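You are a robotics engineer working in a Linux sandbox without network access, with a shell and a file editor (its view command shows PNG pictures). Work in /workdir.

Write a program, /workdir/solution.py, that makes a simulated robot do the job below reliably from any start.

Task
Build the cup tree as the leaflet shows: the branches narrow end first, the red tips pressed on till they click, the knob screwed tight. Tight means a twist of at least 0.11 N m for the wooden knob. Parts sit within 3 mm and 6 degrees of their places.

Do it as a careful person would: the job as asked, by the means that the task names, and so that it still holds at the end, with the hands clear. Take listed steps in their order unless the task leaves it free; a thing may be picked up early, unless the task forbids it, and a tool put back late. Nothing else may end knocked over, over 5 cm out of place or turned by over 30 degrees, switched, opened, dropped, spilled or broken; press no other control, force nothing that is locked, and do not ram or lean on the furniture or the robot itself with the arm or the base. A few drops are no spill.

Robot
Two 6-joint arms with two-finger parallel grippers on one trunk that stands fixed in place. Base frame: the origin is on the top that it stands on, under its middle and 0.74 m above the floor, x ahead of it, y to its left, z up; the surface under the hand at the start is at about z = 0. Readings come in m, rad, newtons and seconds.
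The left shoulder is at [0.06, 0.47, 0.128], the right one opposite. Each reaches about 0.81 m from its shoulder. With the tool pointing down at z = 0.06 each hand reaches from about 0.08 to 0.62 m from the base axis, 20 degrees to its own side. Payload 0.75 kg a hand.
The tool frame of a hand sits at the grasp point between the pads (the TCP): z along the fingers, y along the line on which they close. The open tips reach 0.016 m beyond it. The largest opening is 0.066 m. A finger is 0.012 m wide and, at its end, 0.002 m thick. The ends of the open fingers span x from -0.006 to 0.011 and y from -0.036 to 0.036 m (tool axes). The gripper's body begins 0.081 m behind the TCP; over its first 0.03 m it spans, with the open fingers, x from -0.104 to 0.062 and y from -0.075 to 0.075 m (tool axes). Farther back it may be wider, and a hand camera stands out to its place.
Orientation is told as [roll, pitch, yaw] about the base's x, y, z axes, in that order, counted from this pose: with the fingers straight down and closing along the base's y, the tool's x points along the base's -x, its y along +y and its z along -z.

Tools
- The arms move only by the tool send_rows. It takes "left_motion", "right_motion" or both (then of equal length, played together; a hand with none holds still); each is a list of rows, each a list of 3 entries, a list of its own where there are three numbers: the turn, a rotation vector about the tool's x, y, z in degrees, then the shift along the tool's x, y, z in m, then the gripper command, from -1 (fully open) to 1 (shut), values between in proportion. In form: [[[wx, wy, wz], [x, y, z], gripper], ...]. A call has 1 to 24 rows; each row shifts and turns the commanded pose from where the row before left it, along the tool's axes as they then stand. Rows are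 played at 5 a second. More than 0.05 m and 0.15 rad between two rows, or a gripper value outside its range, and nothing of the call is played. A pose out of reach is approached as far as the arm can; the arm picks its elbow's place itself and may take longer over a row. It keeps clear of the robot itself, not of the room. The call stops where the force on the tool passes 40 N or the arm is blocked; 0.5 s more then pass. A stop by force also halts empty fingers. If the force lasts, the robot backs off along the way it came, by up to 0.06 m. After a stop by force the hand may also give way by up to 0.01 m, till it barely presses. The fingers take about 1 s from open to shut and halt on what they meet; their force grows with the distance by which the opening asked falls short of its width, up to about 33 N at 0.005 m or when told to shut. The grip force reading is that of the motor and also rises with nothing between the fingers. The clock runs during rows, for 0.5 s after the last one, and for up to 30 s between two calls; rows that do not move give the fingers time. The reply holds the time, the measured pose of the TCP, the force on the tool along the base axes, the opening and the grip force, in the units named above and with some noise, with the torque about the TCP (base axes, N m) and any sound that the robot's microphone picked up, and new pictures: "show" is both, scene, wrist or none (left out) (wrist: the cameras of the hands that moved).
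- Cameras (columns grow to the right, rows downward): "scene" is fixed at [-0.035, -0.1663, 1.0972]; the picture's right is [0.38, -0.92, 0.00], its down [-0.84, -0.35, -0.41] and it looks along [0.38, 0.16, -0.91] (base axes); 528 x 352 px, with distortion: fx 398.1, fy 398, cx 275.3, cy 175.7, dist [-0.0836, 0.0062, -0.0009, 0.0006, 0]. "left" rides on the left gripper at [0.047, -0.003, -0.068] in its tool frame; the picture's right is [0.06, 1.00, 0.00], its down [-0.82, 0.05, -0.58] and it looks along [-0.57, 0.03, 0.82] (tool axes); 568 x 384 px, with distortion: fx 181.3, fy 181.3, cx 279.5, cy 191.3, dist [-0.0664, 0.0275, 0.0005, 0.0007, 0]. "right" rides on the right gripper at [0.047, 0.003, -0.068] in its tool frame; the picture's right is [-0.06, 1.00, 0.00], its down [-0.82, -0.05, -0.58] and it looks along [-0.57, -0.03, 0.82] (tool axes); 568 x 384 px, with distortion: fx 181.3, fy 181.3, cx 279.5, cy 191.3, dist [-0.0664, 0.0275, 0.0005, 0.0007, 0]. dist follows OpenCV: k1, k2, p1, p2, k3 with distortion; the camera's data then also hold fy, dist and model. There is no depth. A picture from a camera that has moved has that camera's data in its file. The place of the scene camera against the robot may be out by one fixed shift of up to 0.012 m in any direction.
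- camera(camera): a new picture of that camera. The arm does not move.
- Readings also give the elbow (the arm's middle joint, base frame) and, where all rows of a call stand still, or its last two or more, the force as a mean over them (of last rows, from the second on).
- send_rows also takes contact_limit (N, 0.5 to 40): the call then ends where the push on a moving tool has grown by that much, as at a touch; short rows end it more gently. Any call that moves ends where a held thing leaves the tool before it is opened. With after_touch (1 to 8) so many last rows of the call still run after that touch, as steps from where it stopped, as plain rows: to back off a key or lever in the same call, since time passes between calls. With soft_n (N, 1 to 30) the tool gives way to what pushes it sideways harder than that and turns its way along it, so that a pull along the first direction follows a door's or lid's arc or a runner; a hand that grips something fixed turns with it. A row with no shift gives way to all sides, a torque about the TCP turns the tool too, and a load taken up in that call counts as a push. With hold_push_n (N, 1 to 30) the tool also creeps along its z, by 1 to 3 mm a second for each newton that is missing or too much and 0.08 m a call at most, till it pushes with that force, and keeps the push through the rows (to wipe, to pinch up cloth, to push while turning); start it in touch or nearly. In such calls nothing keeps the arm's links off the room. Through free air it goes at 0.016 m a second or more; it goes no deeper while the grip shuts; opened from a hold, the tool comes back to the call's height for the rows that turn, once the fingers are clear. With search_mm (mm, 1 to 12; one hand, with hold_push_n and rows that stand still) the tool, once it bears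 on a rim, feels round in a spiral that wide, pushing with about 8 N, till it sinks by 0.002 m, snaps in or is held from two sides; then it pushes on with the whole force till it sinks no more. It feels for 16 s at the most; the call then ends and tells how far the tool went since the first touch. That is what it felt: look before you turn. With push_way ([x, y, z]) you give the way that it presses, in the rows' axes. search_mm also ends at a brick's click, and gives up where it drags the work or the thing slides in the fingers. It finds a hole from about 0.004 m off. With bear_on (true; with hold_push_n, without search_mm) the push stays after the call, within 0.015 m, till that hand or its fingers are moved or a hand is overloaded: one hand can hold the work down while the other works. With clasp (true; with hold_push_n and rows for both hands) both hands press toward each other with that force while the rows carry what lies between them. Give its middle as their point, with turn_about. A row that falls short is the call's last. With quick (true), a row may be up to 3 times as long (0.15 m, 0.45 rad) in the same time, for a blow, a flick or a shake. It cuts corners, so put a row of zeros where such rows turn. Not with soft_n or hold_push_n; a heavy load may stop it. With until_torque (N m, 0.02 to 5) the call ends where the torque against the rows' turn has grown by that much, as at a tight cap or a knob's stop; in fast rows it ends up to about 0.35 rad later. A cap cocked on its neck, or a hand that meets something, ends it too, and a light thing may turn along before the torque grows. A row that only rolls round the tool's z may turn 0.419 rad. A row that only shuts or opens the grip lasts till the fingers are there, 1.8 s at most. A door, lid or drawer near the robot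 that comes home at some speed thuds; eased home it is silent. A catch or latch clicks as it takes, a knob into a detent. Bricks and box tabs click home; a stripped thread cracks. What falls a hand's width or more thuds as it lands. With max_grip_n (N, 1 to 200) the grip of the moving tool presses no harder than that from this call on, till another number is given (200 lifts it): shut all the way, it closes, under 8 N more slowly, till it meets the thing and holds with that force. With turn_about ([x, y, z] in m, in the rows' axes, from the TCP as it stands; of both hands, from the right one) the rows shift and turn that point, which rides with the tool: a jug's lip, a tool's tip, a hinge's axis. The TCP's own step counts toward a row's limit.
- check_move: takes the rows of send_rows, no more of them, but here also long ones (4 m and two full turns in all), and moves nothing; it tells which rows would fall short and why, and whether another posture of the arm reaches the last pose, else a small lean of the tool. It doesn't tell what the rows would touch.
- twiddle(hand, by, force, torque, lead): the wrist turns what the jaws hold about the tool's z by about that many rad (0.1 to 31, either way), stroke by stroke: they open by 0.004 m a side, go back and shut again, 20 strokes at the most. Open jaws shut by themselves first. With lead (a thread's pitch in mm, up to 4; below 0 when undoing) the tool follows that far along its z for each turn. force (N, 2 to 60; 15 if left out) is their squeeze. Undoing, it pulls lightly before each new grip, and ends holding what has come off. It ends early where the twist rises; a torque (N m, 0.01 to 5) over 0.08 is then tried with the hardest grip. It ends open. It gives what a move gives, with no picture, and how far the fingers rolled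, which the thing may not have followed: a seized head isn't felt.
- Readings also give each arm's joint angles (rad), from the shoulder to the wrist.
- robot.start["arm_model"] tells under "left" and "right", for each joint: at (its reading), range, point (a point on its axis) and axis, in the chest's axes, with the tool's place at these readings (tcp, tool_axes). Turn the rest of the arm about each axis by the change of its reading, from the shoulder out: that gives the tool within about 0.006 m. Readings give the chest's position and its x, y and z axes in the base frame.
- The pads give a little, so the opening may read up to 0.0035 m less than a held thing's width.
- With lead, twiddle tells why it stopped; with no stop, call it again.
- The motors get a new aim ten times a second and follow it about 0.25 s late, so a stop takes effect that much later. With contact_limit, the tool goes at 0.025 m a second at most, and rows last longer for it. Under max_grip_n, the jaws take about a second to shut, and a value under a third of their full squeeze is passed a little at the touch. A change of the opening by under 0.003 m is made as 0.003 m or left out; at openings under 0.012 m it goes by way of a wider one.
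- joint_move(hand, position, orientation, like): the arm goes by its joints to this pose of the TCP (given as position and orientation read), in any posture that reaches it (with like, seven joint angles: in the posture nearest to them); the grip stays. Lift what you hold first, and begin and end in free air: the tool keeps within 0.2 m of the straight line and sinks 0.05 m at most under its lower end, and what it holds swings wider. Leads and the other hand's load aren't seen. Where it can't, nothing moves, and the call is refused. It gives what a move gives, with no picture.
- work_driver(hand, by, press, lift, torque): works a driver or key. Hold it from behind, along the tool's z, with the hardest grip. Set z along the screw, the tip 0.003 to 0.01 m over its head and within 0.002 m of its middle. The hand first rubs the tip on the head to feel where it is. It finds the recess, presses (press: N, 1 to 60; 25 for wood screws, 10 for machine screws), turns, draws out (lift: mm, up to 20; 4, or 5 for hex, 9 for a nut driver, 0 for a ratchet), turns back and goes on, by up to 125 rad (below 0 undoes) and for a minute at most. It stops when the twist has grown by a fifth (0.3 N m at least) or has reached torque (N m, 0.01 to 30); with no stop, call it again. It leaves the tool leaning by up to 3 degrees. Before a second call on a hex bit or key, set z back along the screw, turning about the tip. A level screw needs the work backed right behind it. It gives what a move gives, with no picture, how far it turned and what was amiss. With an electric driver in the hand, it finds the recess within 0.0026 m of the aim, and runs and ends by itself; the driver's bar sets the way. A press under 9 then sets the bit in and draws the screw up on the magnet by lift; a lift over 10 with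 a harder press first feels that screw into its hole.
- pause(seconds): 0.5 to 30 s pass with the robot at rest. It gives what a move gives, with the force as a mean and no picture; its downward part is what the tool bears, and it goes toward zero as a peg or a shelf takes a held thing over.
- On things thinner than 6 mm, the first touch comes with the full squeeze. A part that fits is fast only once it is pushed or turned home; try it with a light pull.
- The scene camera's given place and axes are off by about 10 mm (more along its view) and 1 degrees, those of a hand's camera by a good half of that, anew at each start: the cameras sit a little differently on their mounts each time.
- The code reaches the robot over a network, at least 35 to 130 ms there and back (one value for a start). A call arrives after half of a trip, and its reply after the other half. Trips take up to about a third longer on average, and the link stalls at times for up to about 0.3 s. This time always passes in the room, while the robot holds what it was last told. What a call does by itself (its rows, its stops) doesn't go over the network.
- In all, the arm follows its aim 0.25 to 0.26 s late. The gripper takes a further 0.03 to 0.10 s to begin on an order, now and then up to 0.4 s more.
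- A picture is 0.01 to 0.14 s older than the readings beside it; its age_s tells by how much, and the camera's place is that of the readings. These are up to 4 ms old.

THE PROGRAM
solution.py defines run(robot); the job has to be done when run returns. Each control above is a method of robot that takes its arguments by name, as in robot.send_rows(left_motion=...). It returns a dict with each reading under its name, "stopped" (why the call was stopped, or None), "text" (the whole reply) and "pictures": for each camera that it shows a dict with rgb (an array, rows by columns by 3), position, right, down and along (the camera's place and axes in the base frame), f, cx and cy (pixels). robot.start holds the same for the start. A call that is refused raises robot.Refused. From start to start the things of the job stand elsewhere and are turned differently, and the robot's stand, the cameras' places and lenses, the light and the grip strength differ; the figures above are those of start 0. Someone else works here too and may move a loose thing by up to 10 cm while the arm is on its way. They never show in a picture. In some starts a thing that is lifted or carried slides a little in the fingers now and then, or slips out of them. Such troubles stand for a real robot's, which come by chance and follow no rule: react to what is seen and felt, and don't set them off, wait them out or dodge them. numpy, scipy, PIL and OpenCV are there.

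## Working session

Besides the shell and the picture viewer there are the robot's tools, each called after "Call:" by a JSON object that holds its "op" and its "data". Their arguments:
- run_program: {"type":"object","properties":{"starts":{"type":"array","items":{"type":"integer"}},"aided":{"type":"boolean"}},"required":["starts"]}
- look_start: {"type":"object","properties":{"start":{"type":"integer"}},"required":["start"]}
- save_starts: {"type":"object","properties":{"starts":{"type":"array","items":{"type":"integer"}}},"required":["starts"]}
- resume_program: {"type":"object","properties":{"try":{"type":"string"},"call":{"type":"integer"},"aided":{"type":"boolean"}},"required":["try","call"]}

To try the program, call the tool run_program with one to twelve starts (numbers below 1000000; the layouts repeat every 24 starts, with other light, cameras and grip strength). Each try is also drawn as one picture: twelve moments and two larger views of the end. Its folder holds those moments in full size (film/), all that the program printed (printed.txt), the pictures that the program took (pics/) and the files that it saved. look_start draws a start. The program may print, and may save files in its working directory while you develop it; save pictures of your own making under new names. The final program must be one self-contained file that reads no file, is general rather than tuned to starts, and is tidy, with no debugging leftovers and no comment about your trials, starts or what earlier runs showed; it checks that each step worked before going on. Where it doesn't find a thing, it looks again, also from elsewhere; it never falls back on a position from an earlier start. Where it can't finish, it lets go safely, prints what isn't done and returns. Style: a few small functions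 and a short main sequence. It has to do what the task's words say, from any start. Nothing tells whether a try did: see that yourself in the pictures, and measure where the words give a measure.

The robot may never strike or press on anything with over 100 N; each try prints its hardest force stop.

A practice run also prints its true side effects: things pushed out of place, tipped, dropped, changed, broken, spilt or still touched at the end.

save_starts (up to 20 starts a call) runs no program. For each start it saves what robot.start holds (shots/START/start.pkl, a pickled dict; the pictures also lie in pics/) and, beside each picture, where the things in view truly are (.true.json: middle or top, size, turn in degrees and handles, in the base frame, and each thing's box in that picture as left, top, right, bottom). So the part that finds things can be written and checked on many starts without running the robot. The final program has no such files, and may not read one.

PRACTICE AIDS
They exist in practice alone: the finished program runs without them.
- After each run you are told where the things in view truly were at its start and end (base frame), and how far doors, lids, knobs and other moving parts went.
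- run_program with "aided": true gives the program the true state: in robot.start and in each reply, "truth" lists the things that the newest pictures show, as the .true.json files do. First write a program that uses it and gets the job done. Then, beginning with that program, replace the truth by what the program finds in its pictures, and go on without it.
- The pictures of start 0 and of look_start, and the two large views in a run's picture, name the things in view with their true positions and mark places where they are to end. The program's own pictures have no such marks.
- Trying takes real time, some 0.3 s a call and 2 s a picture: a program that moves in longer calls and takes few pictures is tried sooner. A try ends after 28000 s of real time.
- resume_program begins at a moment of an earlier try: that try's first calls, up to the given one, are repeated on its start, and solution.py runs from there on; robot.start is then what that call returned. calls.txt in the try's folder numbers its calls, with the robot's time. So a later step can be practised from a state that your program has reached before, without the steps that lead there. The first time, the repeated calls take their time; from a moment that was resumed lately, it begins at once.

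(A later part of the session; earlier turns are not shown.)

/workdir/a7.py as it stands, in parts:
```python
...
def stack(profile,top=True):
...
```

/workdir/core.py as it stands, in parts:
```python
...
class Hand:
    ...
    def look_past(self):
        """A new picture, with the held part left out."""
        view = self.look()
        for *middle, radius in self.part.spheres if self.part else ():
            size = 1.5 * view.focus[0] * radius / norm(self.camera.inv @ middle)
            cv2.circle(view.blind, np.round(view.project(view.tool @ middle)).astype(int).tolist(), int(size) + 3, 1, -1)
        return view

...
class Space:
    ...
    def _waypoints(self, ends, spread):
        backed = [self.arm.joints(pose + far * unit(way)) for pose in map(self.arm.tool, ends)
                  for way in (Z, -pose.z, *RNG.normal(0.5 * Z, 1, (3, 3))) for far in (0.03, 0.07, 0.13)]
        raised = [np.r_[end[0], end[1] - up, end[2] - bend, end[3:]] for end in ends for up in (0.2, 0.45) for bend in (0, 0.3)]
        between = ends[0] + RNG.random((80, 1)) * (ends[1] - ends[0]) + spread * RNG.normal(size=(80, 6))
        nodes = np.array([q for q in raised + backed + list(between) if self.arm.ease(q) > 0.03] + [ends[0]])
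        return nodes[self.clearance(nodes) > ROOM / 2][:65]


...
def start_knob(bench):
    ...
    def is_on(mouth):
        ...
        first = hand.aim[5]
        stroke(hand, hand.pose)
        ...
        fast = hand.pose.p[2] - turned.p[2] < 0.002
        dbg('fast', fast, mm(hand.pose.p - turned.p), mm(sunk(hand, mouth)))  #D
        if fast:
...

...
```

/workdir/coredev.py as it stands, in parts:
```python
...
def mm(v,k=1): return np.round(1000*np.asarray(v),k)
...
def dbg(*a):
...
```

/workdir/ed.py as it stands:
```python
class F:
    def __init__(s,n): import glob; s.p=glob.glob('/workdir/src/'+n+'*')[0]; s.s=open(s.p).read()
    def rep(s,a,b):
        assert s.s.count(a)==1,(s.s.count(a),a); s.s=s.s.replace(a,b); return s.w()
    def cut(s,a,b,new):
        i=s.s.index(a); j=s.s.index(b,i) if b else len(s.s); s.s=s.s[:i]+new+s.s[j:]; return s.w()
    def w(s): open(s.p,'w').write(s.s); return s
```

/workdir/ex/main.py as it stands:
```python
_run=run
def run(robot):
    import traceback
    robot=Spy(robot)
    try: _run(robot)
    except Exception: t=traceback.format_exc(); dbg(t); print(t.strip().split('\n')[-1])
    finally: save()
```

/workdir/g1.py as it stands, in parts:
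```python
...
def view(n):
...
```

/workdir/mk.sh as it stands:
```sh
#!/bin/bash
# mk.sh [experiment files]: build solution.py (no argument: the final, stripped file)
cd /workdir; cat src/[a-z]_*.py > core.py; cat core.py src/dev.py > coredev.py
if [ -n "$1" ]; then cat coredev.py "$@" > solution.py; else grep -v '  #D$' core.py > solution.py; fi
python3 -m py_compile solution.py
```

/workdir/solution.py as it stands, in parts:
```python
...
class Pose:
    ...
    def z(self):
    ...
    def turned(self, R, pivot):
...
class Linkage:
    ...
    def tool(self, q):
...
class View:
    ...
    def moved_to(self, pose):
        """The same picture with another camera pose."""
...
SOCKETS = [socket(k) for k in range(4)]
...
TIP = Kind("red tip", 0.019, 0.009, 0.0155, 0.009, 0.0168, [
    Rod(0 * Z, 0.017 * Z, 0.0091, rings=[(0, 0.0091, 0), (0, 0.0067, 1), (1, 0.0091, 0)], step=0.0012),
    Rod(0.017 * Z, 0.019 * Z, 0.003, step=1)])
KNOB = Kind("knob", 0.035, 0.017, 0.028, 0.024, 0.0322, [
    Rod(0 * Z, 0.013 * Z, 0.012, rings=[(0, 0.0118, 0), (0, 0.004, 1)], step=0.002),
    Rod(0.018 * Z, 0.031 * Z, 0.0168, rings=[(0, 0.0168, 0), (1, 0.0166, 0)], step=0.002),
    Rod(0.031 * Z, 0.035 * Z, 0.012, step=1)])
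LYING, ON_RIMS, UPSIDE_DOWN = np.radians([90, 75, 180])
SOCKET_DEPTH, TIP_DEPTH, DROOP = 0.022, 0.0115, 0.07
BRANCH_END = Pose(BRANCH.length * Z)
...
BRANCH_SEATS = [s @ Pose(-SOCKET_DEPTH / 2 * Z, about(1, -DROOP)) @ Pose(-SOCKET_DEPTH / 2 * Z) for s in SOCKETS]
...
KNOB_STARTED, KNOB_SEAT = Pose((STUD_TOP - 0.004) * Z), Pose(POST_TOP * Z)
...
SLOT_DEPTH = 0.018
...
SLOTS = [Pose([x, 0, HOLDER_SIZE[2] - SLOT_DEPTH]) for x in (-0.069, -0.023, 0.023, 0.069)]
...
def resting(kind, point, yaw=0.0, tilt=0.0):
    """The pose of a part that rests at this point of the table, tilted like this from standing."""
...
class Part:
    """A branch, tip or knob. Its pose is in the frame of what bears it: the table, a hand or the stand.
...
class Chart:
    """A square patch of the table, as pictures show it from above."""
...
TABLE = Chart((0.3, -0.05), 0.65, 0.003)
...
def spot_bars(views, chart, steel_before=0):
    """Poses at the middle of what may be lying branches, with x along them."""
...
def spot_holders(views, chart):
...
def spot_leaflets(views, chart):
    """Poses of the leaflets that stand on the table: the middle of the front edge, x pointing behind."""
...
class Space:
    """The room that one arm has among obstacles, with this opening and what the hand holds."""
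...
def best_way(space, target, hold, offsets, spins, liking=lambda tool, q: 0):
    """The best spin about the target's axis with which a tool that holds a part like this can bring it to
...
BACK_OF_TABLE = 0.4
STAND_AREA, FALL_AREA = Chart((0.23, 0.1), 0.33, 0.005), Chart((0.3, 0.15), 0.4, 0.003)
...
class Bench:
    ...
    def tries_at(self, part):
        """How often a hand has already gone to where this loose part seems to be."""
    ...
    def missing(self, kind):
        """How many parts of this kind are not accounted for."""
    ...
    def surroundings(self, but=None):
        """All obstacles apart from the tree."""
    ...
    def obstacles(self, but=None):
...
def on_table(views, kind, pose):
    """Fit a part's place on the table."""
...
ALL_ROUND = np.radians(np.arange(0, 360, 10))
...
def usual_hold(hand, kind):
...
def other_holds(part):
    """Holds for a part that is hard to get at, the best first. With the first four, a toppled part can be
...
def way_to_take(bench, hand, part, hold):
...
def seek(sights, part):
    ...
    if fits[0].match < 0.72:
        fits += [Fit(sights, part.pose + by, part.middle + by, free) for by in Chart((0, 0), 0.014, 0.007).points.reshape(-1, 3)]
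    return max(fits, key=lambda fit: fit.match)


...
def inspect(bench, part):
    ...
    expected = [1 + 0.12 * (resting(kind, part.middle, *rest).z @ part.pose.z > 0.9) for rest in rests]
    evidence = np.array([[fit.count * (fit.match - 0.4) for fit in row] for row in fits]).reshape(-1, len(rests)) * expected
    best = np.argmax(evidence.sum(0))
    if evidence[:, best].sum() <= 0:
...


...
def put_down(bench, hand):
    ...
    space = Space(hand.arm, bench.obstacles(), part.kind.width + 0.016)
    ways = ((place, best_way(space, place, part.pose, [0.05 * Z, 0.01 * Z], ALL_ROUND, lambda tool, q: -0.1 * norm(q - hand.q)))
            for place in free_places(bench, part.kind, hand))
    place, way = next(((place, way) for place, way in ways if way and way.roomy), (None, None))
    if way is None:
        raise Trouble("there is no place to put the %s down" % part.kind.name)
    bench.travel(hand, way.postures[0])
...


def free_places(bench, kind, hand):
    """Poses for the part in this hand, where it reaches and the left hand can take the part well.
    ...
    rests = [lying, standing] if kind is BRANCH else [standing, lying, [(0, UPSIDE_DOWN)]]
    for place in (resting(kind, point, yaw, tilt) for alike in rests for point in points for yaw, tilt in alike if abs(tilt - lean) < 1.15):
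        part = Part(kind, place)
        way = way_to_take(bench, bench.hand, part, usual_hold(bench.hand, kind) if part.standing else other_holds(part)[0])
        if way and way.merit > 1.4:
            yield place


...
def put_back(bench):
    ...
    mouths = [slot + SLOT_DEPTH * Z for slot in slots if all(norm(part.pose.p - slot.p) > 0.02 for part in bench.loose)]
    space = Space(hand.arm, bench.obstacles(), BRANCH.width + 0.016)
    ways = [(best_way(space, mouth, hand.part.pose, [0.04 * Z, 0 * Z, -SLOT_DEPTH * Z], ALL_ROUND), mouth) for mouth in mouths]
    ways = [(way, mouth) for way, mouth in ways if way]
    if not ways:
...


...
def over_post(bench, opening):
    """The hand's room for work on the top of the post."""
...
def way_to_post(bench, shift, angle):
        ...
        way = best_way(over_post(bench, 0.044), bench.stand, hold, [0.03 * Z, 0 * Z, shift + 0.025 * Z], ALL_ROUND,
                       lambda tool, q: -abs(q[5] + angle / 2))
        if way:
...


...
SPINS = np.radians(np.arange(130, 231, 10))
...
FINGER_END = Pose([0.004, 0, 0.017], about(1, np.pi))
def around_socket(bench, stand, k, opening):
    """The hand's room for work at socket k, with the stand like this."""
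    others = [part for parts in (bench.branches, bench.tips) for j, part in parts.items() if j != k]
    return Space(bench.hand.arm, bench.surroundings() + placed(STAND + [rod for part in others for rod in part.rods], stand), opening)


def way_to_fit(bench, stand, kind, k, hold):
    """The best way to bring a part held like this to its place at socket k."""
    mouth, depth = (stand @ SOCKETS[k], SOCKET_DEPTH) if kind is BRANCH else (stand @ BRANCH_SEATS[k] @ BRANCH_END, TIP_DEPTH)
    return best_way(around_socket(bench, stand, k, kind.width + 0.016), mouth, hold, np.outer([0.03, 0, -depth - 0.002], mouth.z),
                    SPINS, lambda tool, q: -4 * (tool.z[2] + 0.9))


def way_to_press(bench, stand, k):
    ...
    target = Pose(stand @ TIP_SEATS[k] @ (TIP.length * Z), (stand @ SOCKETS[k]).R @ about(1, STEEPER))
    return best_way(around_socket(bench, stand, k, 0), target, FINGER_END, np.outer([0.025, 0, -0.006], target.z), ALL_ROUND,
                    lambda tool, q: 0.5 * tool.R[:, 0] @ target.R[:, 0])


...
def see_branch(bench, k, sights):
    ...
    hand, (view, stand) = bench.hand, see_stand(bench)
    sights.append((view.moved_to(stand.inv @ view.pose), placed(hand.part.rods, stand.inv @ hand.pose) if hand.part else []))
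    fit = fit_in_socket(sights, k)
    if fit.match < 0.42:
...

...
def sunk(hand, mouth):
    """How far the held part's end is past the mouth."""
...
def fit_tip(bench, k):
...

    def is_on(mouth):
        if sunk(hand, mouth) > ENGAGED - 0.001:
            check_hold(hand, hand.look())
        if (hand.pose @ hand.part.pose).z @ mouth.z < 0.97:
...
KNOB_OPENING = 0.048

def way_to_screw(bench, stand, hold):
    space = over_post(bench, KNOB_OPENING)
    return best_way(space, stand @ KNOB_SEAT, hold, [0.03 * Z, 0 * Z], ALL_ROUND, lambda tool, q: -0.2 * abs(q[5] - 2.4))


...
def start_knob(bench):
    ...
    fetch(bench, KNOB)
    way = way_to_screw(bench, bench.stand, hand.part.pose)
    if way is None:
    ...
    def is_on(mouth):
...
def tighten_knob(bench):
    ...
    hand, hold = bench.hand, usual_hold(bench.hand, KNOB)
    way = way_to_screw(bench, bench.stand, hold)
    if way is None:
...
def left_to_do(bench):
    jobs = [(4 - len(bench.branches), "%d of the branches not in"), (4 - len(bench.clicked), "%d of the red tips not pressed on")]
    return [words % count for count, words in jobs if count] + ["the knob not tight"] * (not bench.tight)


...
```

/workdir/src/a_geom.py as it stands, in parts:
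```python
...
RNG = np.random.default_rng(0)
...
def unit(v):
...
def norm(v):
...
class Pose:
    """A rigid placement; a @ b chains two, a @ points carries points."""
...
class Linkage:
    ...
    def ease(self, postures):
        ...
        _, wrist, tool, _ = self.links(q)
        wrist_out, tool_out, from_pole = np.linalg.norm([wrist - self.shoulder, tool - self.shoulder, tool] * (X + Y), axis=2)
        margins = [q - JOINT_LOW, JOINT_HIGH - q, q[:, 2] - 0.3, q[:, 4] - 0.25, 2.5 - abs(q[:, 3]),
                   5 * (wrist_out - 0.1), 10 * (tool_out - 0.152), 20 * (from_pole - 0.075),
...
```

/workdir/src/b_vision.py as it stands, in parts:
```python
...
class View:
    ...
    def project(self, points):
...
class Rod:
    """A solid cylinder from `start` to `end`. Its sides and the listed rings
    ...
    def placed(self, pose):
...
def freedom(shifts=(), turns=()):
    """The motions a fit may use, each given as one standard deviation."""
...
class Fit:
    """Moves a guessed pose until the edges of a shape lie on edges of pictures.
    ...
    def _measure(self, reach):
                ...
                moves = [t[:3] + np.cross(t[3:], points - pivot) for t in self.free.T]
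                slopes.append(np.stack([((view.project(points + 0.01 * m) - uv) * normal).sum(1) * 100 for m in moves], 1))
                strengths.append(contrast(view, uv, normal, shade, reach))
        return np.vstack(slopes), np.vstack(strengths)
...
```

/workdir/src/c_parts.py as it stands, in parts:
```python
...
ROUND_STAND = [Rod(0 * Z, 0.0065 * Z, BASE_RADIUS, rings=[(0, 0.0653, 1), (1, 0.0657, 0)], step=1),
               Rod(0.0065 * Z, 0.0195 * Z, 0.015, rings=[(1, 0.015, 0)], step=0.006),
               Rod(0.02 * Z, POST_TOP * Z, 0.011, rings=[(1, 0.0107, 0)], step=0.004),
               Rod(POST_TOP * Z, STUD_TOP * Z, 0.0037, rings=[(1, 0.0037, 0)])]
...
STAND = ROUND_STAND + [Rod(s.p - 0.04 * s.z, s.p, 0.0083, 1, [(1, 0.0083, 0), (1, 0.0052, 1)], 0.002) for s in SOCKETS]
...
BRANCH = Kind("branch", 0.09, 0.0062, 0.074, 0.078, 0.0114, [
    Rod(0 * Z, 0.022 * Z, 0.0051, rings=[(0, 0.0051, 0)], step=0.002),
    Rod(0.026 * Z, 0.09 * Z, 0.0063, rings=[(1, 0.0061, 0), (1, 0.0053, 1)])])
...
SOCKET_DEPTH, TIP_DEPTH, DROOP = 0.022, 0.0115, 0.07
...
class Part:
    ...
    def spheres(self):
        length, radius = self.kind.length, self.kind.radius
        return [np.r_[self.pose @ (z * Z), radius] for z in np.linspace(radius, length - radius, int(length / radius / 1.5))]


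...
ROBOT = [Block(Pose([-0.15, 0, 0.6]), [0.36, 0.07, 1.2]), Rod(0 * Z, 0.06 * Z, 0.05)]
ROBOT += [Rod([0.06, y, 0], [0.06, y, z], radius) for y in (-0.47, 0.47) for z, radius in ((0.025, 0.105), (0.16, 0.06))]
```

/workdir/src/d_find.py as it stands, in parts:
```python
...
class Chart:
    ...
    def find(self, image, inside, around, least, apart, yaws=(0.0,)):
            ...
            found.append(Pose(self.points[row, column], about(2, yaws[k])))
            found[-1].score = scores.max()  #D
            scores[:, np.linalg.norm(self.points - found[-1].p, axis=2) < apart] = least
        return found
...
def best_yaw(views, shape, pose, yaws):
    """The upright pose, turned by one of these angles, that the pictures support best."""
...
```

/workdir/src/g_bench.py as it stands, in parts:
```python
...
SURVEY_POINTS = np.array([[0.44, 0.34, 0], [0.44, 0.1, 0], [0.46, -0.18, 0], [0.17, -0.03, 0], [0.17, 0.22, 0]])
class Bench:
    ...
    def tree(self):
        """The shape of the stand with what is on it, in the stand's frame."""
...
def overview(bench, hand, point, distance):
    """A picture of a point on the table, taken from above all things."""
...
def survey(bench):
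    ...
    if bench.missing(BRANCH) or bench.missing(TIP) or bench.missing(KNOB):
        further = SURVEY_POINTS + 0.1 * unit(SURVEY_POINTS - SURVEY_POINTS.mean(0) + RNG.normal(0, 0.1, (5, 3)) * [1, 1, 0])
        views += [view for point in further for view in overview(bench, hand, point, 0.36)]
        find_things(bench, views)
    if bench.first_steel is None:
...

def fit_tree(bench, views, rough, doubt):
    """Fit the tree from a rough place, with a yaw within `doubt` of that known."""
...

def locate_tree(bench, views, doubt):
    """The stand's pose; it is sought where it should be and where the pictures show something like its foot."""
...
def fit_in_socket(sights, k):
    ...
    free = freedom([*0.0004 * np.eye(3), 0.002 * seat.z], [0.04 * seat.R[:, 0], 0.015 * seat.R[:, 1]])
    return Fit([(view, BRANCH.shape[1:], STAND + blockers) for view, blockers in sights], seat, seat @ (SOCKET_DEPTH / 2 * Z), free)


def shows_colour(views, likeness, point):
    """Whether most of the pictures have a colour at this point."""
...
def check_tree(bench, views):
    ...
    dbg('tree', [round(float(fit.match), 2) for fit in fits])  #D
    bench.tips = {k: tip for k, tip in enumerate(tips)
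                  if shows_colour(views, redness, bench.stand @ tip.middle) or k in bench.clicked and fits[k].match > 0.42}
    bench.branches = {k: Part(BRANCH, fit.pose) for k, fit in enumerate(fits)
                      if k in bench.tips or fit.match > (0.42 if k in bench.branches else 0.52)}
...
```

```bash
cd /workdir && python3 - <<'EOF'
from ed import F
F('a_').rep("""        wrist_out, tool_out, from_pole = np.linalg.norm([wrist - self.shoulder, tool - self.shoulder, tool] * (X + Y), axis=2)
""","""        spans = [wrist - self.shoulder, tool - self.shoulder, tool]
        wrist_out, tool_out, from_pole = np.linalg.norm(spans * (X + Y), axis=2)
""")
F('b_').rep("""                slopes.append(np.stack([((view.project(points + 0.01 * m) - uv) * normal).sum(1) * 100 for m in moves], 1))
""","""                flows = [(view.project(points + 0.01 * move) - uv) * 100 for move in moves]
                slopes.append(np.stack([(flow * normal).sum(1) for flow in flows], 1))
""")
F('c_').rep("""        return [np.r_[self.pose @ (z * Z), radius] for z in np.linspace(radius, length - radius, int(length / radius / 1.5))]
""","""        heights = np.linspace(radius, length - radius, int(length / radius / 1.5))
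        return [np.r_[self.pose @ (z * Z), radius] for z in heights]
""").rep("""ROBOT += [Rod([0.06, y, 0], [0.06, y, z], radius) for y in (-0.47, 0.47) for z, radius in ((0.025, 0.105), (0.16, 0.06))]
""","""ROBOT += [Rod([0.06, y, 0], [0.06, y, z], radius)
          for y in (-0.47, 0.47) for z, radius in ((0.025, 0.105), (0.16, 0.06))]
""")
F('e_').rep("""            cv2.circle(view.blind, np.round(view.project(view.tool @ middle)).astype(int).tolist(), int(size) + 3, 1, -1)
""","""            pixel = np.round(view.project(view.tool @ middle)).astype(int).tolist()
            cv2.circle(view.blind, pixel, int(size) + 3, 1, -1)
""")
F('f_').rep("""end[3:]] for end in ends for up in (0.2, 0.45) for bend in (0, 0.3)]
""","""end[3:]]
                  for end in ends for up in (0.2, 0.45) for bend in (0, 0.3)]
""")
F('g_').rep("""        further = SURVEY_POINTS + 0.1 * unit(SURVEY_POINTS - SURVEY_POINTS.mean(0) + RNG.normal(0, 0.1, (5, 3)) * [1, 1, 0])
        views += [view for point in further for view in overview(bench, hand, point, 0.36)]
""","""        outward = unit(SURVEY_POINTS - SURVEY_POINTS.mean(0) + RNG.normal(0, 0.1, (5, 3)) * [1, 1, 0])
        views += [view for point in SURVEY_POINTS + 0.1 * outward for view in overview(bench, hand, point, 0.36)]
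""").cut("def fit_tree(bench","def locate_tree",'''def slide_fit(views, shape, pose, shift, spin, search):
    """Fit a shape that may slide and spin on the table by about this much."""
    pivot = np.mean([(rod.start + rod.end) / 2 for rod in placed(shape, pose)], 0)
    return Fit([(view, shape, ()) for view in views], pose, pivot, freedom([shift * X, shift * Y], [spin * Z]), search)


def fit_tree(bench, views, rough, doubt):
    """Fit the tree from a rough place, with a yaw within `doubt` of that known."""
    guess = slide_fit(views, ROUND_STAND, Pose(rough.p, bench.stand.R), 0.01, 0, (16, 6)).pose
    guess = best_yaw(views, bench.tree[len(ROUND_STAND):], guess, np.arange(-doubt, doubt, 0.06))
    return slide_fit(views, bench.tree, guess, 0.003, 0.05, (6,))


''').rep("""    return Fit([(view, BRANCH.shape[1:], STAND + blockers) for view, blockers in sights], seat, seat @ (SOCKET_DEPTH / 2 * Z), free)
""","""    sights = [(view, BRANCH.shape[1:], STAND + blockers) for view, blockers in sights]
    return Fit(sights, seat, seat @ (SOCKET_DEPTH / 2 * Z), free)
""").rep("""    bench.tips = {k: tip for k, tip in enumerate(tips)
                  if shows_colour(views, redness, bench.stand @ tip.middle) or k in bench.clicked and fits[k].match > 0.42}
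""","""    red = [shows_colour(views, redness, bench.stand @ tip.middle) for tip in tips]
    bench.tips = {k: tip for k, tip in enumerate(tips) if red[k] or k in bench.clicked and fits[k].match > 0.42}
""")
EOF
sed -n '/^def on_table/,$p' src/g_bench.py
```

```text
def on_table(views, kind, pose):
    """Fit a part's place on the table."""
    free = freedom([0.004 * X, 0.004 * Y], [0.05 * Z])
    return Fit([(view, kind.shape, ()) for view in views], pose, Part(kind, pose).middle, free, (5,))


def find_things(bench, views):
    bench.leaflets = [pose for pose in spot_leaflets(views, TABLE) if pose.p[0] > BACK_OF_TABLE]

    def in_the_open(pose):
        behind = [leaflet.inv @ pose.p for leaflet in bench.leaflets]
        return pose.p[0] > -0.03 and not any(x > 0 and abs(y) < 0.21 + 0.5 * x for x, y, _ in behind)

    holders = [pose for pose in spot_holders(views, TABLE) if in_the_open(pose)]
    row = [rod for slot in SLOTS for rod in placed(BRANCH.shape, slot)]
    known = [part.pose.p for part in bench.loose if part.standing and not part.doubtful and not bench.tries_at(part)]
    bench.holder, bench.loose = (holders or [bench.holder])[0], []
    if bench.holder:
        rough = Fit([(view, row, ()) for view in views], bench.holder, bench.holder.p, freedom([0.002 * X, 0.002 * Y], [0.02 * Z]), (4,)).pose
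        fits = sorted((on_table(views, BRANCH, rough @ slot) for slot in SLOTS), key=lambda fit: -fit.match)
        dbg('branches', [round(float(f.match), 2) for f in fits])  #D
        bench.loose += [Part(BRANCH, fit.pose) for fit in fits[:bench.missing(BRANCH)] if fit.match > 0.4]
    again = bench.first_steel is not None
    for kind, spot in ((TIP, spot_tips), (KNOB, spot_knobs)):
        poses = [on_table(views, kind, pose).pose for pose in spot(views, TABLE) if in_the_open(pose)]
        for pose in poses[:bench.missing(kind)]:
            bench.loose.append(Part(kind, pose, doubtful=again and all(norm(pose.p - place) > 0.007 for place in known)))
    if again and bench.missing(BRANCH):
        bars = [pose for pose in spot_bars(views, FALL_AREA, bench.first_steel) if in_the_open(pose)]
        fits = sorted((on_table(views, BRANCH, resting(BRANCH, pose.p, pose.yaw, LYING)) for pose in bars), key=lambda fit: -fit.match)
        dbg('bars', [(np.round(p.p[:2], 3).tolist(), round(float(p.score), 2)) for p in bars], [round(float(f.match), 2) for f in fits])  #D
        bench.loose += [Part(BRANCH, fit.pose, doubtful=True) for fit in fits[:bench.missing(BRANCH)] if fit.match > 0.4]
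    dbg('found', [(p.kind.name[:3], *np.round(p.pose.p[:2], 3).tolist()) for p in bench.loose], [np.round(p.p[:2], 2).tolist() for p in bench.leaflets])  #D
```

```bash
cd /workdir && python3 - <<'EOF'
from ed import F
F('g_').cut("def on_table(views",None,'''def on_table(views, kind, pose):
    """Fit a part's place on the table."""
    return slide_fit(views, kind.shape, pose, 0.004, 0.05, (5,))


def in_the_open(bench, poses):
    """Those of the poses that lie neither behind the robot nor behind a leaflet, whose drawings look like parts."""
    def hidden(point):
        behind = [leaflet.inv @ point for leaflet in bench.leaflets]
        return point[0] < -0.03 or any(x > 0 and abs(y) < 0.21 + 0.5 * x for x, y, _ in behind)

    return [pose for pose in poses if not hidden(pose.p)]


def add_branches(bench, views, poses, doubtful):
    """Add those of the missing branches that the pictures show at about these poses."""
    fits = sorted((on_table(views, BRANCH, pose) for pose in poses), key=lambda fit: -fit.match)
    dbg('bars' if doubtful else 'branches', [round(float(f.match), 2) for f in fits])  #D
    bench.loose += [Part(BRANCH, fit.pose, doubtful) for fit in fits[:bench.missing(BRANCH)] if fit.match > 0.4]


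def find_things(bench, views):
    """Find the leaflets, the holder and the loose parts. A part that has moved since the last time is doubtful."""
    again = bench.first_steel is not None
    known = [part.pose.p for part in bench.loose if part.standing and not part.doubtful and not bench.tries_at(part)]
    bench.leaflets = [pose for pose in spot_leaflets(views, TABLE) if pose.p[0] > BACK_OF_TABLE]
    bench.holder, bench.loose = (in_the_open(bench, spot_holders(views, TABLE)) or [bench.holder])[0], []
    if bench.holder:
        row = [rod for slot in SLOTS for rod in placed(BRANCH.shape, slot)]
        holder = slide_fit(views, row, bench.holder, 0.002, 0.02, (4,)).pose
        add_branches(bench, views, [holder @ slot for slot in SLOTS], False)
    for kind, spot in ((TIP, spot_tips), (KNOB, spot_knobs)):
        for rough in in_the_open(bench, spot(views, TABLE))[:bench.missing(kind)]:
            pose = on_table(views, kind, rough).pose
            bench.loose.append(Part(kind, pose, again and all(norm(pose.p - place) > 0.007 for place in known)))
    if again and bench.missing(BRANCH):
        bars = in_the_open(bench, spot_bars(views, FALL_AREA, bench.first_steel))
        add_branches(bench, views, [resting(BRANCH, pose.p, pose.yaw, LYING) for pose in bars], True)
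    dbg('found', [(p.kind.name[:3], *np.round(p.pose.p[:2], 3).tolist()) for p in bench.loose], [np.round(p.p[:2], 2).tolist() for p in bench.leaflets])  #D
''')
F('d_').rep("            found[-1].score = scores.max()  #D\n","")
F('h_').rep("""        fits += [Fit(sights, part.pose + by, part.middle + by, free) for by in Chart((0, 0), 0.014, 0.007).points.reshape(-1, 3)]
""","""        shifts = Chart((0, 0), 0.014, 0.007).points.reshape(-1, 3)
        fits += [Fit(sights, part.pose + by, part.middle + by, free) for by in shifts]
""").rep("""    evidence = np.array([[fit.count * (fit.match - 0.4) for fit in row] for row in fits]).reshape(-1, len(rests)) * expected
""","""    evidence = np.reshape([fit.count * (fit.match - 0.4) for row in fits for fit in row], (-1, len(rests))) * expected
""").rep("""    ways = ((place, best_way(space, place, part.pose, [0.05 * Z, 0.01 * Z], ALL_ROUND, lambda tool, q: -0.1 * norm(q - hand.q)))
            for place in free_places(bench, part.kind, hand))
    place, way = next(((place, way) for place, way in ways if way and way.roomy), (None, None))
    if way is None:
        raise""","""    for place in free_places(bench, part.kind, hand):
        way = best_way(space, place, part.pose, [0.05 * Z, 0.01 * Z], ALL_ROUND, lambda _, q: -0.1 * norm(q - hand.q))
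        if way and way.roomy:
            break
    else:
        raise""").rep("""    for place in (resting(kind, point, yaw, tilt) for alike in rests for point in points for yaw, tilt in alike if abs(tilt - lean) < 1.15):
        part = Part(kind, place)
        way = way_to_take(bench, bench.hand, part, usual_hold(bench.hand, kind) if part.standing else other_holds(part)[0])
        if way and way.merit > 1.4:
            yield place
""","""    for part in (Part(kind, resting(kind, point, yaw, tilt))
                 for alike in rests for point in points for yaw, tilt in alike if abs(tilt - lean) < 1.15):
        hold = usual_hold(bench.hand, kind) if part.standing else other_holds(part)[0]
        way = way_to_take(bench, bench.hand, part, hold)
        if way and way.merit > 1.4:
            yield part.pose
""").rep("""    space = Space(hand.arm, bench.obstacles(), BRANCH.width + 0.016)
    ways = [(best_way(space, mouth, hand.part.pose, [0.04 * Z, 0 * Z, -SLOT_DEPTH * Z], ALL_ROUND), mouth) for mouth in mouths]
""","""    space, offsets = Space(hand.arm, bench.obstacles(), BRANCH.width + 0.016), np.outer([0.04, 0, -SLOT_DEPTH], Z)
    ways = [(best_way(space, mouth, hand.part.pose, offsets, ALL_ROUND), mouth) for mouth in mouths]
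""")
F('i_').rep("""    return Space(bench.hand.arm, bench.surroundings() + placed(STAND + [rod for part in others for rod in part.rods], stand), opening)
""","""    tree = STAND + [rod for part in others for rod in part.rods]
    return Space(bench.hand.arm, bench.surroundings() + placed(tree, stand), opening)
""").rep("""    mouth, depth = (stand @ SOCKETS[k], SOCKET_DEPTH) if kind is BRANCH else (stand @ BRANCH_SEATS[k] @ BRANCH_END, TIP_DEPTH)
    return best_way(around_socket(bench, stand, k, kind.width + 0.016), mouth, hold, np.outer([0.03, 0, -depth - 0.002], mouth.z),
                    SPINS, lambda tool, q: -4 * (tool.z[2] + 0.9))
""","""    mouth = stand @ (SOCKETS[k] if kind is BRANCH else BRANCH_SEATS[k] @ BRANCH_END)
    offsets = np.outer([0.03, 0, -0.002 - (SOCKET_DEPTH if kind is BRANCH else TIP_DEPTH)], mouth.z)
    return best_way(around_socket(bench, stand, k, kind.width + 0.016), mouth, hold, offsets, SPINS,
                    lambda tool, _: -4 * (tool.z[2] + 0.9))
""").rep("""    return best_way(around_socket(bench, stand, k, 0), target, FINGER_END, np.outer([0.025, 0, -0.006], target.z), ALL_ROUND,
                    lambda tool, q: 0.5""","""    return best_way(around_socket(bench, stand, k, 0), target, FINGER_END, np.outer([0.025, 0, -0.006], target.z),
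                    ALL_ROUND, lambda tool, _: 0.5""").rep("""    sights.append((view.moved_to(stand.inv @ view.pose), placed(hand.part.rods, stand.inv @ hand.pose) if hand.part else []))
""","""    held = placed(hand.part.rods, stand.inv @ hand.pose) if hand.part else []
    sights.append((view.moved_to(stand.inv @ view.pose), held))
""").rep("lambda tool, q: -abs(q[5] + angle / 2))","lambda _, q: -abs(q[5] + angle / 2))")
F('j_').rep("""    space = over_post(bench, KNOB_OPENING)
    return best_way(space, stand @ KNOB_SEAT, hold, [0.03 * Z, 0 * Z], ALL_ROUND, lambda tool, q: -0.2 * abs(q[5] - 2.4))
""","""    return best_way(over_post(bench, KNOB_OPENING), bench.stand @ KNOB_SEAT, hold, [0.03 * Z, 0 * Z], ALL_ROUND,
                    lambda _, q: -0.2 * abs(q[5] - 2.4))
""").rep("def way_to_screw(bench, stand, hold):","def way_to_screw(bench, hold):").rep("way_to_screw(bench, bench.stand, hand.part.pose)","way_to_screw(bench, hand.part.pose)").rep("way_to_screw(bench, bench.stand, hold)","way_to_screw(bench, hold)"
).rep("    def is_on(mouth):\n        dbg('knob sunk', mm(sunk(hand, mouth)), np.round(hand.force, 1))  #D\n","    def is_on(_):\n").rep("mm(hand.pose.p - turned.p), mm(sunk(hand, mouth)))  #D","mm(hand.pose.p - turned.p))  #D")
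F('z_').rep("""    jobs = [(4 - len(bench.branches), "%d of the branches not in"), (4 - len(bench.clicked), "%d of the red tips not pressed on")]
""","""    jobs = [(4 - len(bench.branches), "%d of the branches not in"),
            (4 - len(bench.clicked), "%d of the red tips not pressed on")]
""")
EOF
./mk.sh; awk 'length>120' solution.py; sed -n 1,20p solution.py; ./mk.sh ex/slip.py ex/main.py
```

```text
"""Build the cup tree: four branches, four red tips, then the wooden knob."""
import collections
import contextlib
import copy
import itertools
import re

import cv2
import numpy as np
from scipy.optimize import least_squares
from scipy.sparse.csgraph import dijkstra
from scipy.spatial.transform import Rotation

X, Y, Z = np.eye(3)
RNG = np.random.default_rng(0)


class Trouble(Exception):
    """A step did not go as planned."""
```

Call:
{"op": "run_program", "data": {"starts": [224,232,235,238,240,246]}}

```text
start 224: the program ran to its end; ended at 1241 s after 659 calls; force stops 0; side effects: mt arm3 is still touched; picture: runs/055_start224/film.png
truly, at the start (base frame, m): cup tree stand middle [0.217, 0.146, 0.106], turned 65.0 degrees; steel branch middle [0.169, 0.311, 0.051], turned -82.0 degrees; steel branch middle [0.214, 0.317, 0.051], turned -82.0 degrees; steel branch middle [0.26, 0.324, 0.051], turned -82.0 degrees; steel branch middle [0.305, 0.33, 0.051], turned -82.0 degrees; red tip cap middle [0.382, -0.12, 0.01], turned 6.0 degrees; red tip cap middle [0.354, -0.024, 0.01], turned -163.0 degrees; red tip cap middle [0.492, 0.144, 0.01], turned 111.0 degrees; red tip cap middle [0.377, 0.049, 0.01], turned -28.0 degrees; wooden knob middle [0.35, 0.12, 0.018], turned 83.0 degrees; white rack base middle [0.325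, -0.55, 0.02], turned -90.0 degrees; wooden branch holder middle [0.237, 0.32, 0.012], turned 8.0 degrees; long bright tube middle [0.291, -0.28, 0.022], turned -90.0 degrees; long bright tube middle [0.322, -0.28, 0.022], turned -90.0 degrees; long bright tube middle [0.26, -0.28, 0.022], turned -90.0 degrees; long bright tube middle [0.229, -0.28, 0.022], turned -90.0 degrees
truly, at the end (base frame, m): cup tree stand middle [0.22, 0.151, 0.106], turned 125.0 degrees; steel branch middle [0.179, 0.123, 0.171], turned 125.0 degrees; steel branch middle [0.249, 0.111, 0.116], turned -129.0 degrees; steel branch middle [0.191, 0.192, 0.116], turned 64.0 degrees; steel branch middle [0.281, 0.475, 0.269], turned -60.0 degrees; red tip cap middle [0.382, -0.12, 0.01], turned 6.0 degrees; red tip cap middle [0.354, -0.024, 0.01], turned -163.0 degrees; red tip cap middle [0.492, 0.144, 0.01], turned 111.0 degrees; red tip cap middle [0.377, 0.049, 0.01], turned -28.0 degrees; wooden knob middle [0.35, 0.12, 0.018], turned 83.0 degrees; white rack base middle [0.325, -0.55, 0.02], turned -90.0 degrees; wooden branch holder middle [0.236, 0.325, 0.012], turned 7.0 degrees; long bright tube middle [0.291, -0.28, 0.022], turned -90.0 degrees; long bright tube middle [0.322, -0.28, 0.022], turned -90.0 degrees; long bright tube middle [0.26, -0.28, 0.022], turned -90.0 degrees; long bright tube middle [0.229, -0.28, 0.022], turned -90.0 degrees
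Trouble: the branch slipped out of the fingers
Trouble: the holder is not where it was
Trouble: the holder is not where it was
Trouble: the holder is not where it was
Trouble: the holder is not where it was
Trouble: the holder is not where it was
Trouble: the holder is not where it was
Trouble: the holder is not where it was
Trouble: the holder is not where it was
Trouble: the holder is not where it was
Trouble: the holder is not where it was
Trouble: the holder is not where it was
Trouble: the holder is not where it was
Trouble: the holder is not where it was
Trouble: the holder is not where it was
Trouble: the holder is not where it was
Trouble: the holder is not where it was
Not done: 1 of the branches not in, 4 of the red tips not pressed on, the knob not tight

start 232: the program ran to its end; ended at 1095 s after 686 calls; force stops 0; side effects: mt arm2 is still touched; picture: runs/055_start232/film.png
truly, at the start (base frame, m): cup tree stand middle [0.222, 0.275, 0.106], turned -81.0 degrees; steel branch middle [0.261, 0.417, 0.051], turned -98.0 degrees; steel branch middle [0.306, 0.41, 0.051], turned -98.0 degrees; steel branch middle [0.352, 0.404, 0.051], turned -98.0 degrees; steel branch middle [0.397, 0.398, 0.051], turned -98.0 degrees; red tip cap middle [0.265, 0.076, 0.01], turned 37.0 degrees; red tip cap middle [0.268, 0.119, 0.01], turned 23.0 degrees; red tip cap middle [0.343, 0.185, 0.01], turned -40.0 degrees; red tip cap middle [0.461, 0.035, 0.01], turned -40.0 degrees; wooden knob middle [0.393, 0.153, 0.018], turned -85.0 degrees; wooden branch holder middle [0.329, 0.407, 0.012], turned -8.0 degrees; white rack base middle [0.325, -0.45, 0.02], turned -90.0 degrees; leaflet middle [0.602, 0.379, 0.133], turned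 -98.0 degrees; leaflet middle [0.629, -0.45, 0.133], turned -90.0 degrees; black side rail middle [0.38, -0.71, 0.017], turned 0.0 degrees; wooden tube cradle middle [0.26, -0.72, 0.011], turned -90.0 degrees
truly, at the end (base frame, m): cup tree stand middle [0.182, 0.201, 0.106], turned 9.0 degrees; steel branch middle [0.174, 0.25, 0.171], turned -21.0 degrees; steel branch middle [0.19, 0.151, 0.171], turned -170.0 degrees; steel branch middle [0.274, 0.476, 0.29], turned -69.0 degrees; steel branch middle [0.231, 0.209, 0.116], turned -80.0 degrees; red tip cap middle [0.265, 0.076, 0.01], turned 37.0 degrees; red tip cap middle [0.268, 0.119, 0.01], turned 23.0 degrees; red tip cap middle [0.343, 0.185, 0.01], turned -40.0 degrees; red tip cap middle [0.461, 0.035, 0.01], turned -40.0 degrees; wooden knob middle [0.393, 0.153, 0.018], turned -85.0 degrees; wooden branch holder middle [0.32, 0.41, 0.012], turned -8.0 degrees; white rack base middle [0.325, -0.45, 0.02], turned -90.0 degrees; leaflet middle [0.602, 0.379, 0.133], turned -98.0 degrees; leaflet middle [0.629, -0.45, 0.133], turned -90.0 degrees; black side rail middle [0.38, -0.71, 0.017], turned 0.0 degrees; wooden tube cradle middle [0.26, -0.72, 0.011], turned -90.0 degrees
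Trouble: the branch slipped out of the fingers
Trouble: the holder is not where it was
Trouble: the holder is not where it was
Trouble: the holder is not where it was
Trouble: the holder is not where it was
Trouble: the holder is not where it was
Trouble: the holder is not where it was
Trouble: the holder is not where it was
Trouble: the holder is not where it was
Trouble: the holder is not where it was
Trouble: the holder is not where it was
Trouble: the holder is not where it was
Trouble: the holder is not where it was
Trouble: the holder is not where it was
Trouble: the holder is not where it was
Trouble: the holder is not where it was
Trouble: the holder is not where it was
Not done: 1 of the branches not in, 4 of the red tips not pressed on, the knob not tight

start 235: the program ran to its end; ended at 1594 s after 860 calls; force stops 0; side effects: none; picture: runs/055_start235/film.png
truly, at the start (base frame, m): cup tree stand middle [0.249, 0.205, 0.106], turned 86.0 degrees; steel branch middle [0.184, 0.346, 0.051], turned -72.0 degrees; steel branch middle [0.228, 0.36, 0.051], turned -72.0 degrees; steel branch middle [0.272, 0.374, 0.051], turned -72.0 degrees; steel branch middle [0.316, 0.388, 0.051], turned -72.0 degrees; red tip cap middle [0.451, 0.092, 0.01], turned 166.0 degrees; red tip cap middle [0.203, 0.1, 0.01], turned 170.0 degrees; red tip cap middle [0.384, 0.201, 0.01], turned -152.0 degrees; red tip cap middle [0.298, -0.071, 0.01], turned 9.0 degrees; wooden knob middle [0.369, 0.102, 0.018], turned 21.0 degrees; white rack base middle [0.325, -0.5, 0.02], turned -90.0 degrees; wooden branch holder middle [0.25, 0.367, 0.012], turned 18.0 degrees; long bright tube middle [0.291, -0.23, 0.022], turned -90.0 degrees;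 long bright tube middle [0.322, -0.23, 0.022], turned -90.0 degrees; long bright tube middle [0.26, -0.23, 0.022], turned -90.0 degrees; long bright tube middle [0.229, -0.23, 0.022], turned -90.0 degrees
truly, at the end (base frame, m): cup tree stand middle [0.248, 0.203, 0.106], turned 86.0 degrees; steel branch middle [0.199, 0.207, 0.171], turned 79.0 degrees; steel branch middle [0.245, 0.154, 0.116], turned -172.0 degrees; steel branch middle [0.252, 0.253, 0.116], turned 27.0 degrees; steel branch middle [0.298, 0.2, 0.171], turned -130.0 degrees; red tip cap middle [0.329, 0.198, 0.2], turned 101.0 degrees; red tip cap middle [0.243, 0.123, 0.145], turned 38.0 degrees; red tip cap middle [0.168, 0.209, 0.2], turned 158.0 degrees; red tip cap middle [0.254, 0.284, 0.145], turned 174.0 degrees; wooden knob middle [0.248, 0.203, 0.218], turned 159.0 degrees; white rack base middle [0.325, -0.5, 0.02], turned -90.0 degrees; wooden branch holder middle [0.241, 0.372, 0.012], turned 17.0 degrees; long bright tube middle [0.291, -0.23, 0.022], turned -90.0 degrees; long bright tube middle [0.322, -0.23, 0.022], turned -90.0 degrees; long bright tube middle [0.26, -0.23, 0.022], turned -90.0 degrees; long bright tube middle [0.229, -0.23, 0.022], turned -90.0 degrees
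Trouble: the branch slipped out of the fingers
Trouble: the holder is not where it was
Trouble: the holder is not where it was
Trouble: the holder is not where it was
Trouble: the red tip slipped out of the fingers
The cup tree is built.

start 238: the program ran to its end; ended at 1168 s after 641 calls; force stops 0; side effects: mt arm0 is still touched; picture: runs/055_start238/film.png
truly, at the start (base frame, m): cup tree stand middle [0.331, 0.221, 0.106], turned -4.0 degrees; steel branch middle [0.201, 0.381, 0.051], turned -76.0 degrees; steel branch middle [0.245, 0.392, 0.051], turned -76.0 degrees; steel branch middle [0.29, 0.404, 0.051], turned -76.0 degrees; steel branch middle [0.335, 0.415, 0.051], turned -76.0 degrees; red tip cap middle [0.176, 0.013, 0.01], turned -33.0 degrees; red tip cap middle [0.216, 0.182, 0.01], turned -27.0 degrees; red tip cap middle [0.463, 0.257, 0.01], turned 35.0 degrees; red tip cap middle [0.408, 0.041, 0.01], turned 159.0 degrees; wooden knob middle [0.333, 0.084, 0.018], turned -150.0 degrees; wooden branch holder middle [0.268, 0.398, 0.012], turned 14.0 degrees; white rack base middle [0.325, -0.45, 0.02], turned -90.0 degrees; leaflet middle [0.594, 0.186, 0.133], turned -92.0 degrees; black side rail middle [0.38, -0.71, 0.017], turned 0.0 degrees; leaflet middle [0.629, -0.45, 0.133], turned -90.0 degrees; wooden tube cradle middle [0.26, -0.72, 0.011], turned -90.0 degrees
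truly, at the end (base frame, m): cup tree stand middle [0.331, 0.218, 0.106], turned 40.0 degrees; steel branch middle [0.261, 0.469, 0.308], turned -89.0 degrees; steel branch middle [0.363, 0.18, 0.171], turned -125.0 degrees; steel branch middle [0.299, 0.256, 0.171], turned 58.0 degrees; steel branch middle [0.294, 0.185, 0.116], turned 151.0 degrees; red tip cap middle [0.176, 0.013, 0.01], turned -33.0 degrees; red tip cap middle [0.216, 0.182, 0.01], turned -27.0 degrees; red tip cap middle [0.463, 0.257, 0.01], turned 35.0 degrees; red tip cap middle [0.408, 0.041, 0.01], turned 159.0 degrees; wooden knob middle [0.333, 0.084, 0.018], turned -150.0 degrees; wooden branch holder middle [0.263, 0.398, 0.012], turned 14.0 degrees; white rack base middle [0.325, -0.45, 0.02], turned -90.0 degrees; black side rail middle [0.38, -0.71, 0.017], turned 0.0 degrees; leaflet middle [0.629, -0.45, 0.133], turned -90.0 degrees; wooden tube cradle middle [0.26, -0.72, 0.011], turned -90.0 degrees; long bright tube middle [0.291, -0.18, 0.022], turned -90.0 degrees
Trouble: the branch slipped out of the fingers
Trouble: the holder is not where it was
Trouble: the holder is not where it was
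Trouble: the holder is not where it was
Trouble: the holder is not where it was
Trouble: the holder is not where it was
Trouble: the holder is not where it was
Trouble: the holder is not where it was
Trouble: the holder is not where it was
Trouble: the holder is not where it was
Trouble: the holder is not where it was
Trouble: the holder is not where it was
Trouble: the holder is not where it was
Trouble: the holder is not where it was
Trouble: the holder is not where it was
Trouble: the holder is not where it was
Trouble: the holder is not where it was
Not done: 1 of the branches not in, 4 of the red tips not pressed on, the knob not tight

start 240: the program ran to its end; ended at 2062 s after 1123 calls; force stops 0; side effects: none; picture: runs/055_start240/film.png
truly, at the start (base frame, m): cup tree stand middle [0.225, 0.172, 0.106], turned 104.0 degrees; steel branch middle [0.273, 0.353, 0.051], turned -75.0 degrees; steel branch middle [0.317, 0.364, 0.051], turned -75.0 degrees; steel branch middle [0.362, 0.376, 0.051], turned -75.0 degrees; steel branch middle [0.406, 0.387, 0.051], turned -75.0 degrees; red tip cap middle [0.368, 0.09, 0.01], turned -108.0 degrees; red tip cap middle [0.308, 0.031, 0.01], turned 145.0 degrees; red tip cap middle [0.056, 0.196, 0.01], turned -175.0 degrees; red tip cap middle [0.048, 0.132, 0.01], turned -134.0 degrees; wooden knob middle [0.386, 0.262, 0.018], turned 137.0 degrees; wooden branch holder middle [0.34, 0.37, 0.012], turned 15.0 degrees; white rack base middle [0.275, -0.5, 0.02], turned -90.0 degrees; leaflet middle [0.579, -0.5, 0.133], turned -90.0 degrees; leaflet middle [0.584, 0.253, 0.133], turned -90.0 degrees; long bright tube middle [0.272, -0.23, 0.022], turned -90.0 degrees; teal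 locking strip middle [0.382, -0.265, 0.007], turned 0.0 degrees
truly, at the end (base frame, m): cup tree stand middle [0.225, 0.177, 0.106], turned -51.0 degrees; steel branch middle [0.264, 0.208, 0.171], turned -17.0 degrees; steel branch middle [0.194, 0.216, 0.116], turned 160.0 degrees; steel branch middle [0.257, 0.138, 0.116], turned -121.0 degrees; steel branch middle [0.186, 0.146, 0.171], turned 145.0 degrees; red tip cap middle [0.288, 0.227, 0.2], turned 146.0 degrees; red tip cap middle [0.162, 0.126, 0.2], turned 179.0 degrees; red tip cap middle [0.175, 0.24, 0.145], turned 17.0 degrees; red tip cap middle [0.276, 0.114, 0.145], turned -136.0 degrees; wooden knob middle [0.225, 0.177, 0.218], turned 87.0 degrees; white rack base middle [0.275, -0.5, 0.02], turned -90.0 degrees; wooden branch holder middle [0.334, 0.37, 0.012], turned 15.0 degrees; leaflet middle [0.579, -0.5, 0.133], turned -90.0 degrees; long bright tube middle [0.272, -0.23, 0.022], turned -90.0 degrees; teal locking strip middle [0.382, -0.265, 0.007], turned 0.0 degrees; black side rail middle [0.33, -0.24, 0.017], turned 0.0 degrees
Trouble: the branch slipped out of the fingers
Trouble: the red tip slipped out of the fingers
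Trouble: the knob slipped out of the fingers
The cup tree is built.

start 246: the program ran to its end; ended at 1156 s after 683 calls; force stops 0; side effects: mt arm3 is still touched; picture: runs/055_start246/film.png
truly, at the start (base frame, m): cup tree stand middle [0.289, 0.037, 0.106], turned -94.0 degrees; steel branch middle [0.267, 0.289, 0.051], turned -91.0 degrees; steel branch middle [0.313, 0.289, 0.051], turned -91.0 degrees; steel branch middle [0.359, 0.288, 0.051], turned -91.0 degrees; steel branch middle [0.405, 0.287, 0.051], turned -91.0 degrees; red tip cap middle [0.347, 0.182, 0.01], turned 136.0 degrees; red tip cap middle [0.299, -0.104, 0.01], turned -26.0 degrees; red tip cap middle [0.398, 0.184, 0.01], turned -77.0 degrees; red tip cap middle [0.428, 0.08, 0.01], turned -123.0 degrees; wooden knob middle [0.476, -0.025, 0.018], turned 41.0 degrees; wooden branch holder middle [0.336, 0.288, 0.012], turned -1.0 degrees; leaflet middle [0.624, 0.248, 0.133], turned -86.0 degrees; long bright tube middle [0.291, -0.28, 0.022], turned -90.0 degrees; long bright tube middle [0.26, -0.28, 0.022], turned -90.0 degrees; long bright tube middle [0.322, -0.28, 0.022], turned -90.0 degrees; long bright tube middle [0.229, -0.28, 0.022], turned -90.0 degrees
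truly, at the end (base frame, m): cup tree stand middle [0.279, 0.052, 0.106], turned 130.0 degrees; steel branch middle [0.317, 0.084, 0.171], turned -22.0 degrees; steel branch middle [0.311, 0.015, 0.116], turned -119.0 degrees; steel branch middle [0.247, 0.091, 0.116], turned 69.0 degrees; steel branch middle [0.271, 0.475, 0.29], turned -158.0 degrees; red tip cap middle [0.347, 0.182, 0.01], turned 136.0 degrees; red tip cap middle [0.299, -0.104, 0.01], turned -26.0 degrees; red tip cap middle [0.386, 0.168, 0.01], turned -77.0 degrees; red tip cap middle [0.428, 0.08, 0.01], turned -123.0 degrees; wooden knob middle [0.476, -0.025, 0.018], turned 41.0 degrees; white rack base middle [0.325, -0.55, 0.02], turned -90.0 degrees; long bright tube middle [0.291, -0.28, 0.022], turned -90.0 degrees; long bright tube middle [0.322, -0.28, 0.022], turned -90.0 degrees; long bright tube middle [0.26, -0.28, 0.022], turned -90.0 degrees; wooden branch holder middle [0.331, 0.292, 0.012], turned -2.0 degrees; long bright tube middle [0.229, -0.28, 0.022], turned -90.0 degrees
Trouble: the branch slipped out of the fingers
Trouble: the holder is not where it was
Trouble: the holder is not where it was
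Trouble: the holder is not where it was
Trouble: the holder is not where it was
Trouble: the holder is not where it was
Trouble: the holder is not where it was
Trouble: the holder is not where it was
Trouble: the holder is not where it was
Trouble: the holder is not where it was
Trouble: the holder is not where it was
Trouble: the holder is not where it was
Trouble: the holder is not where it was
Trouble: the holder is not where it was
Trouble: the holder is not where it was
Trouble: the holder is not where it was
Trouble: the holder is not where it was
Not done: 1 of the branches not in, 4 of the red tips not pressed on, the knob not tight
```

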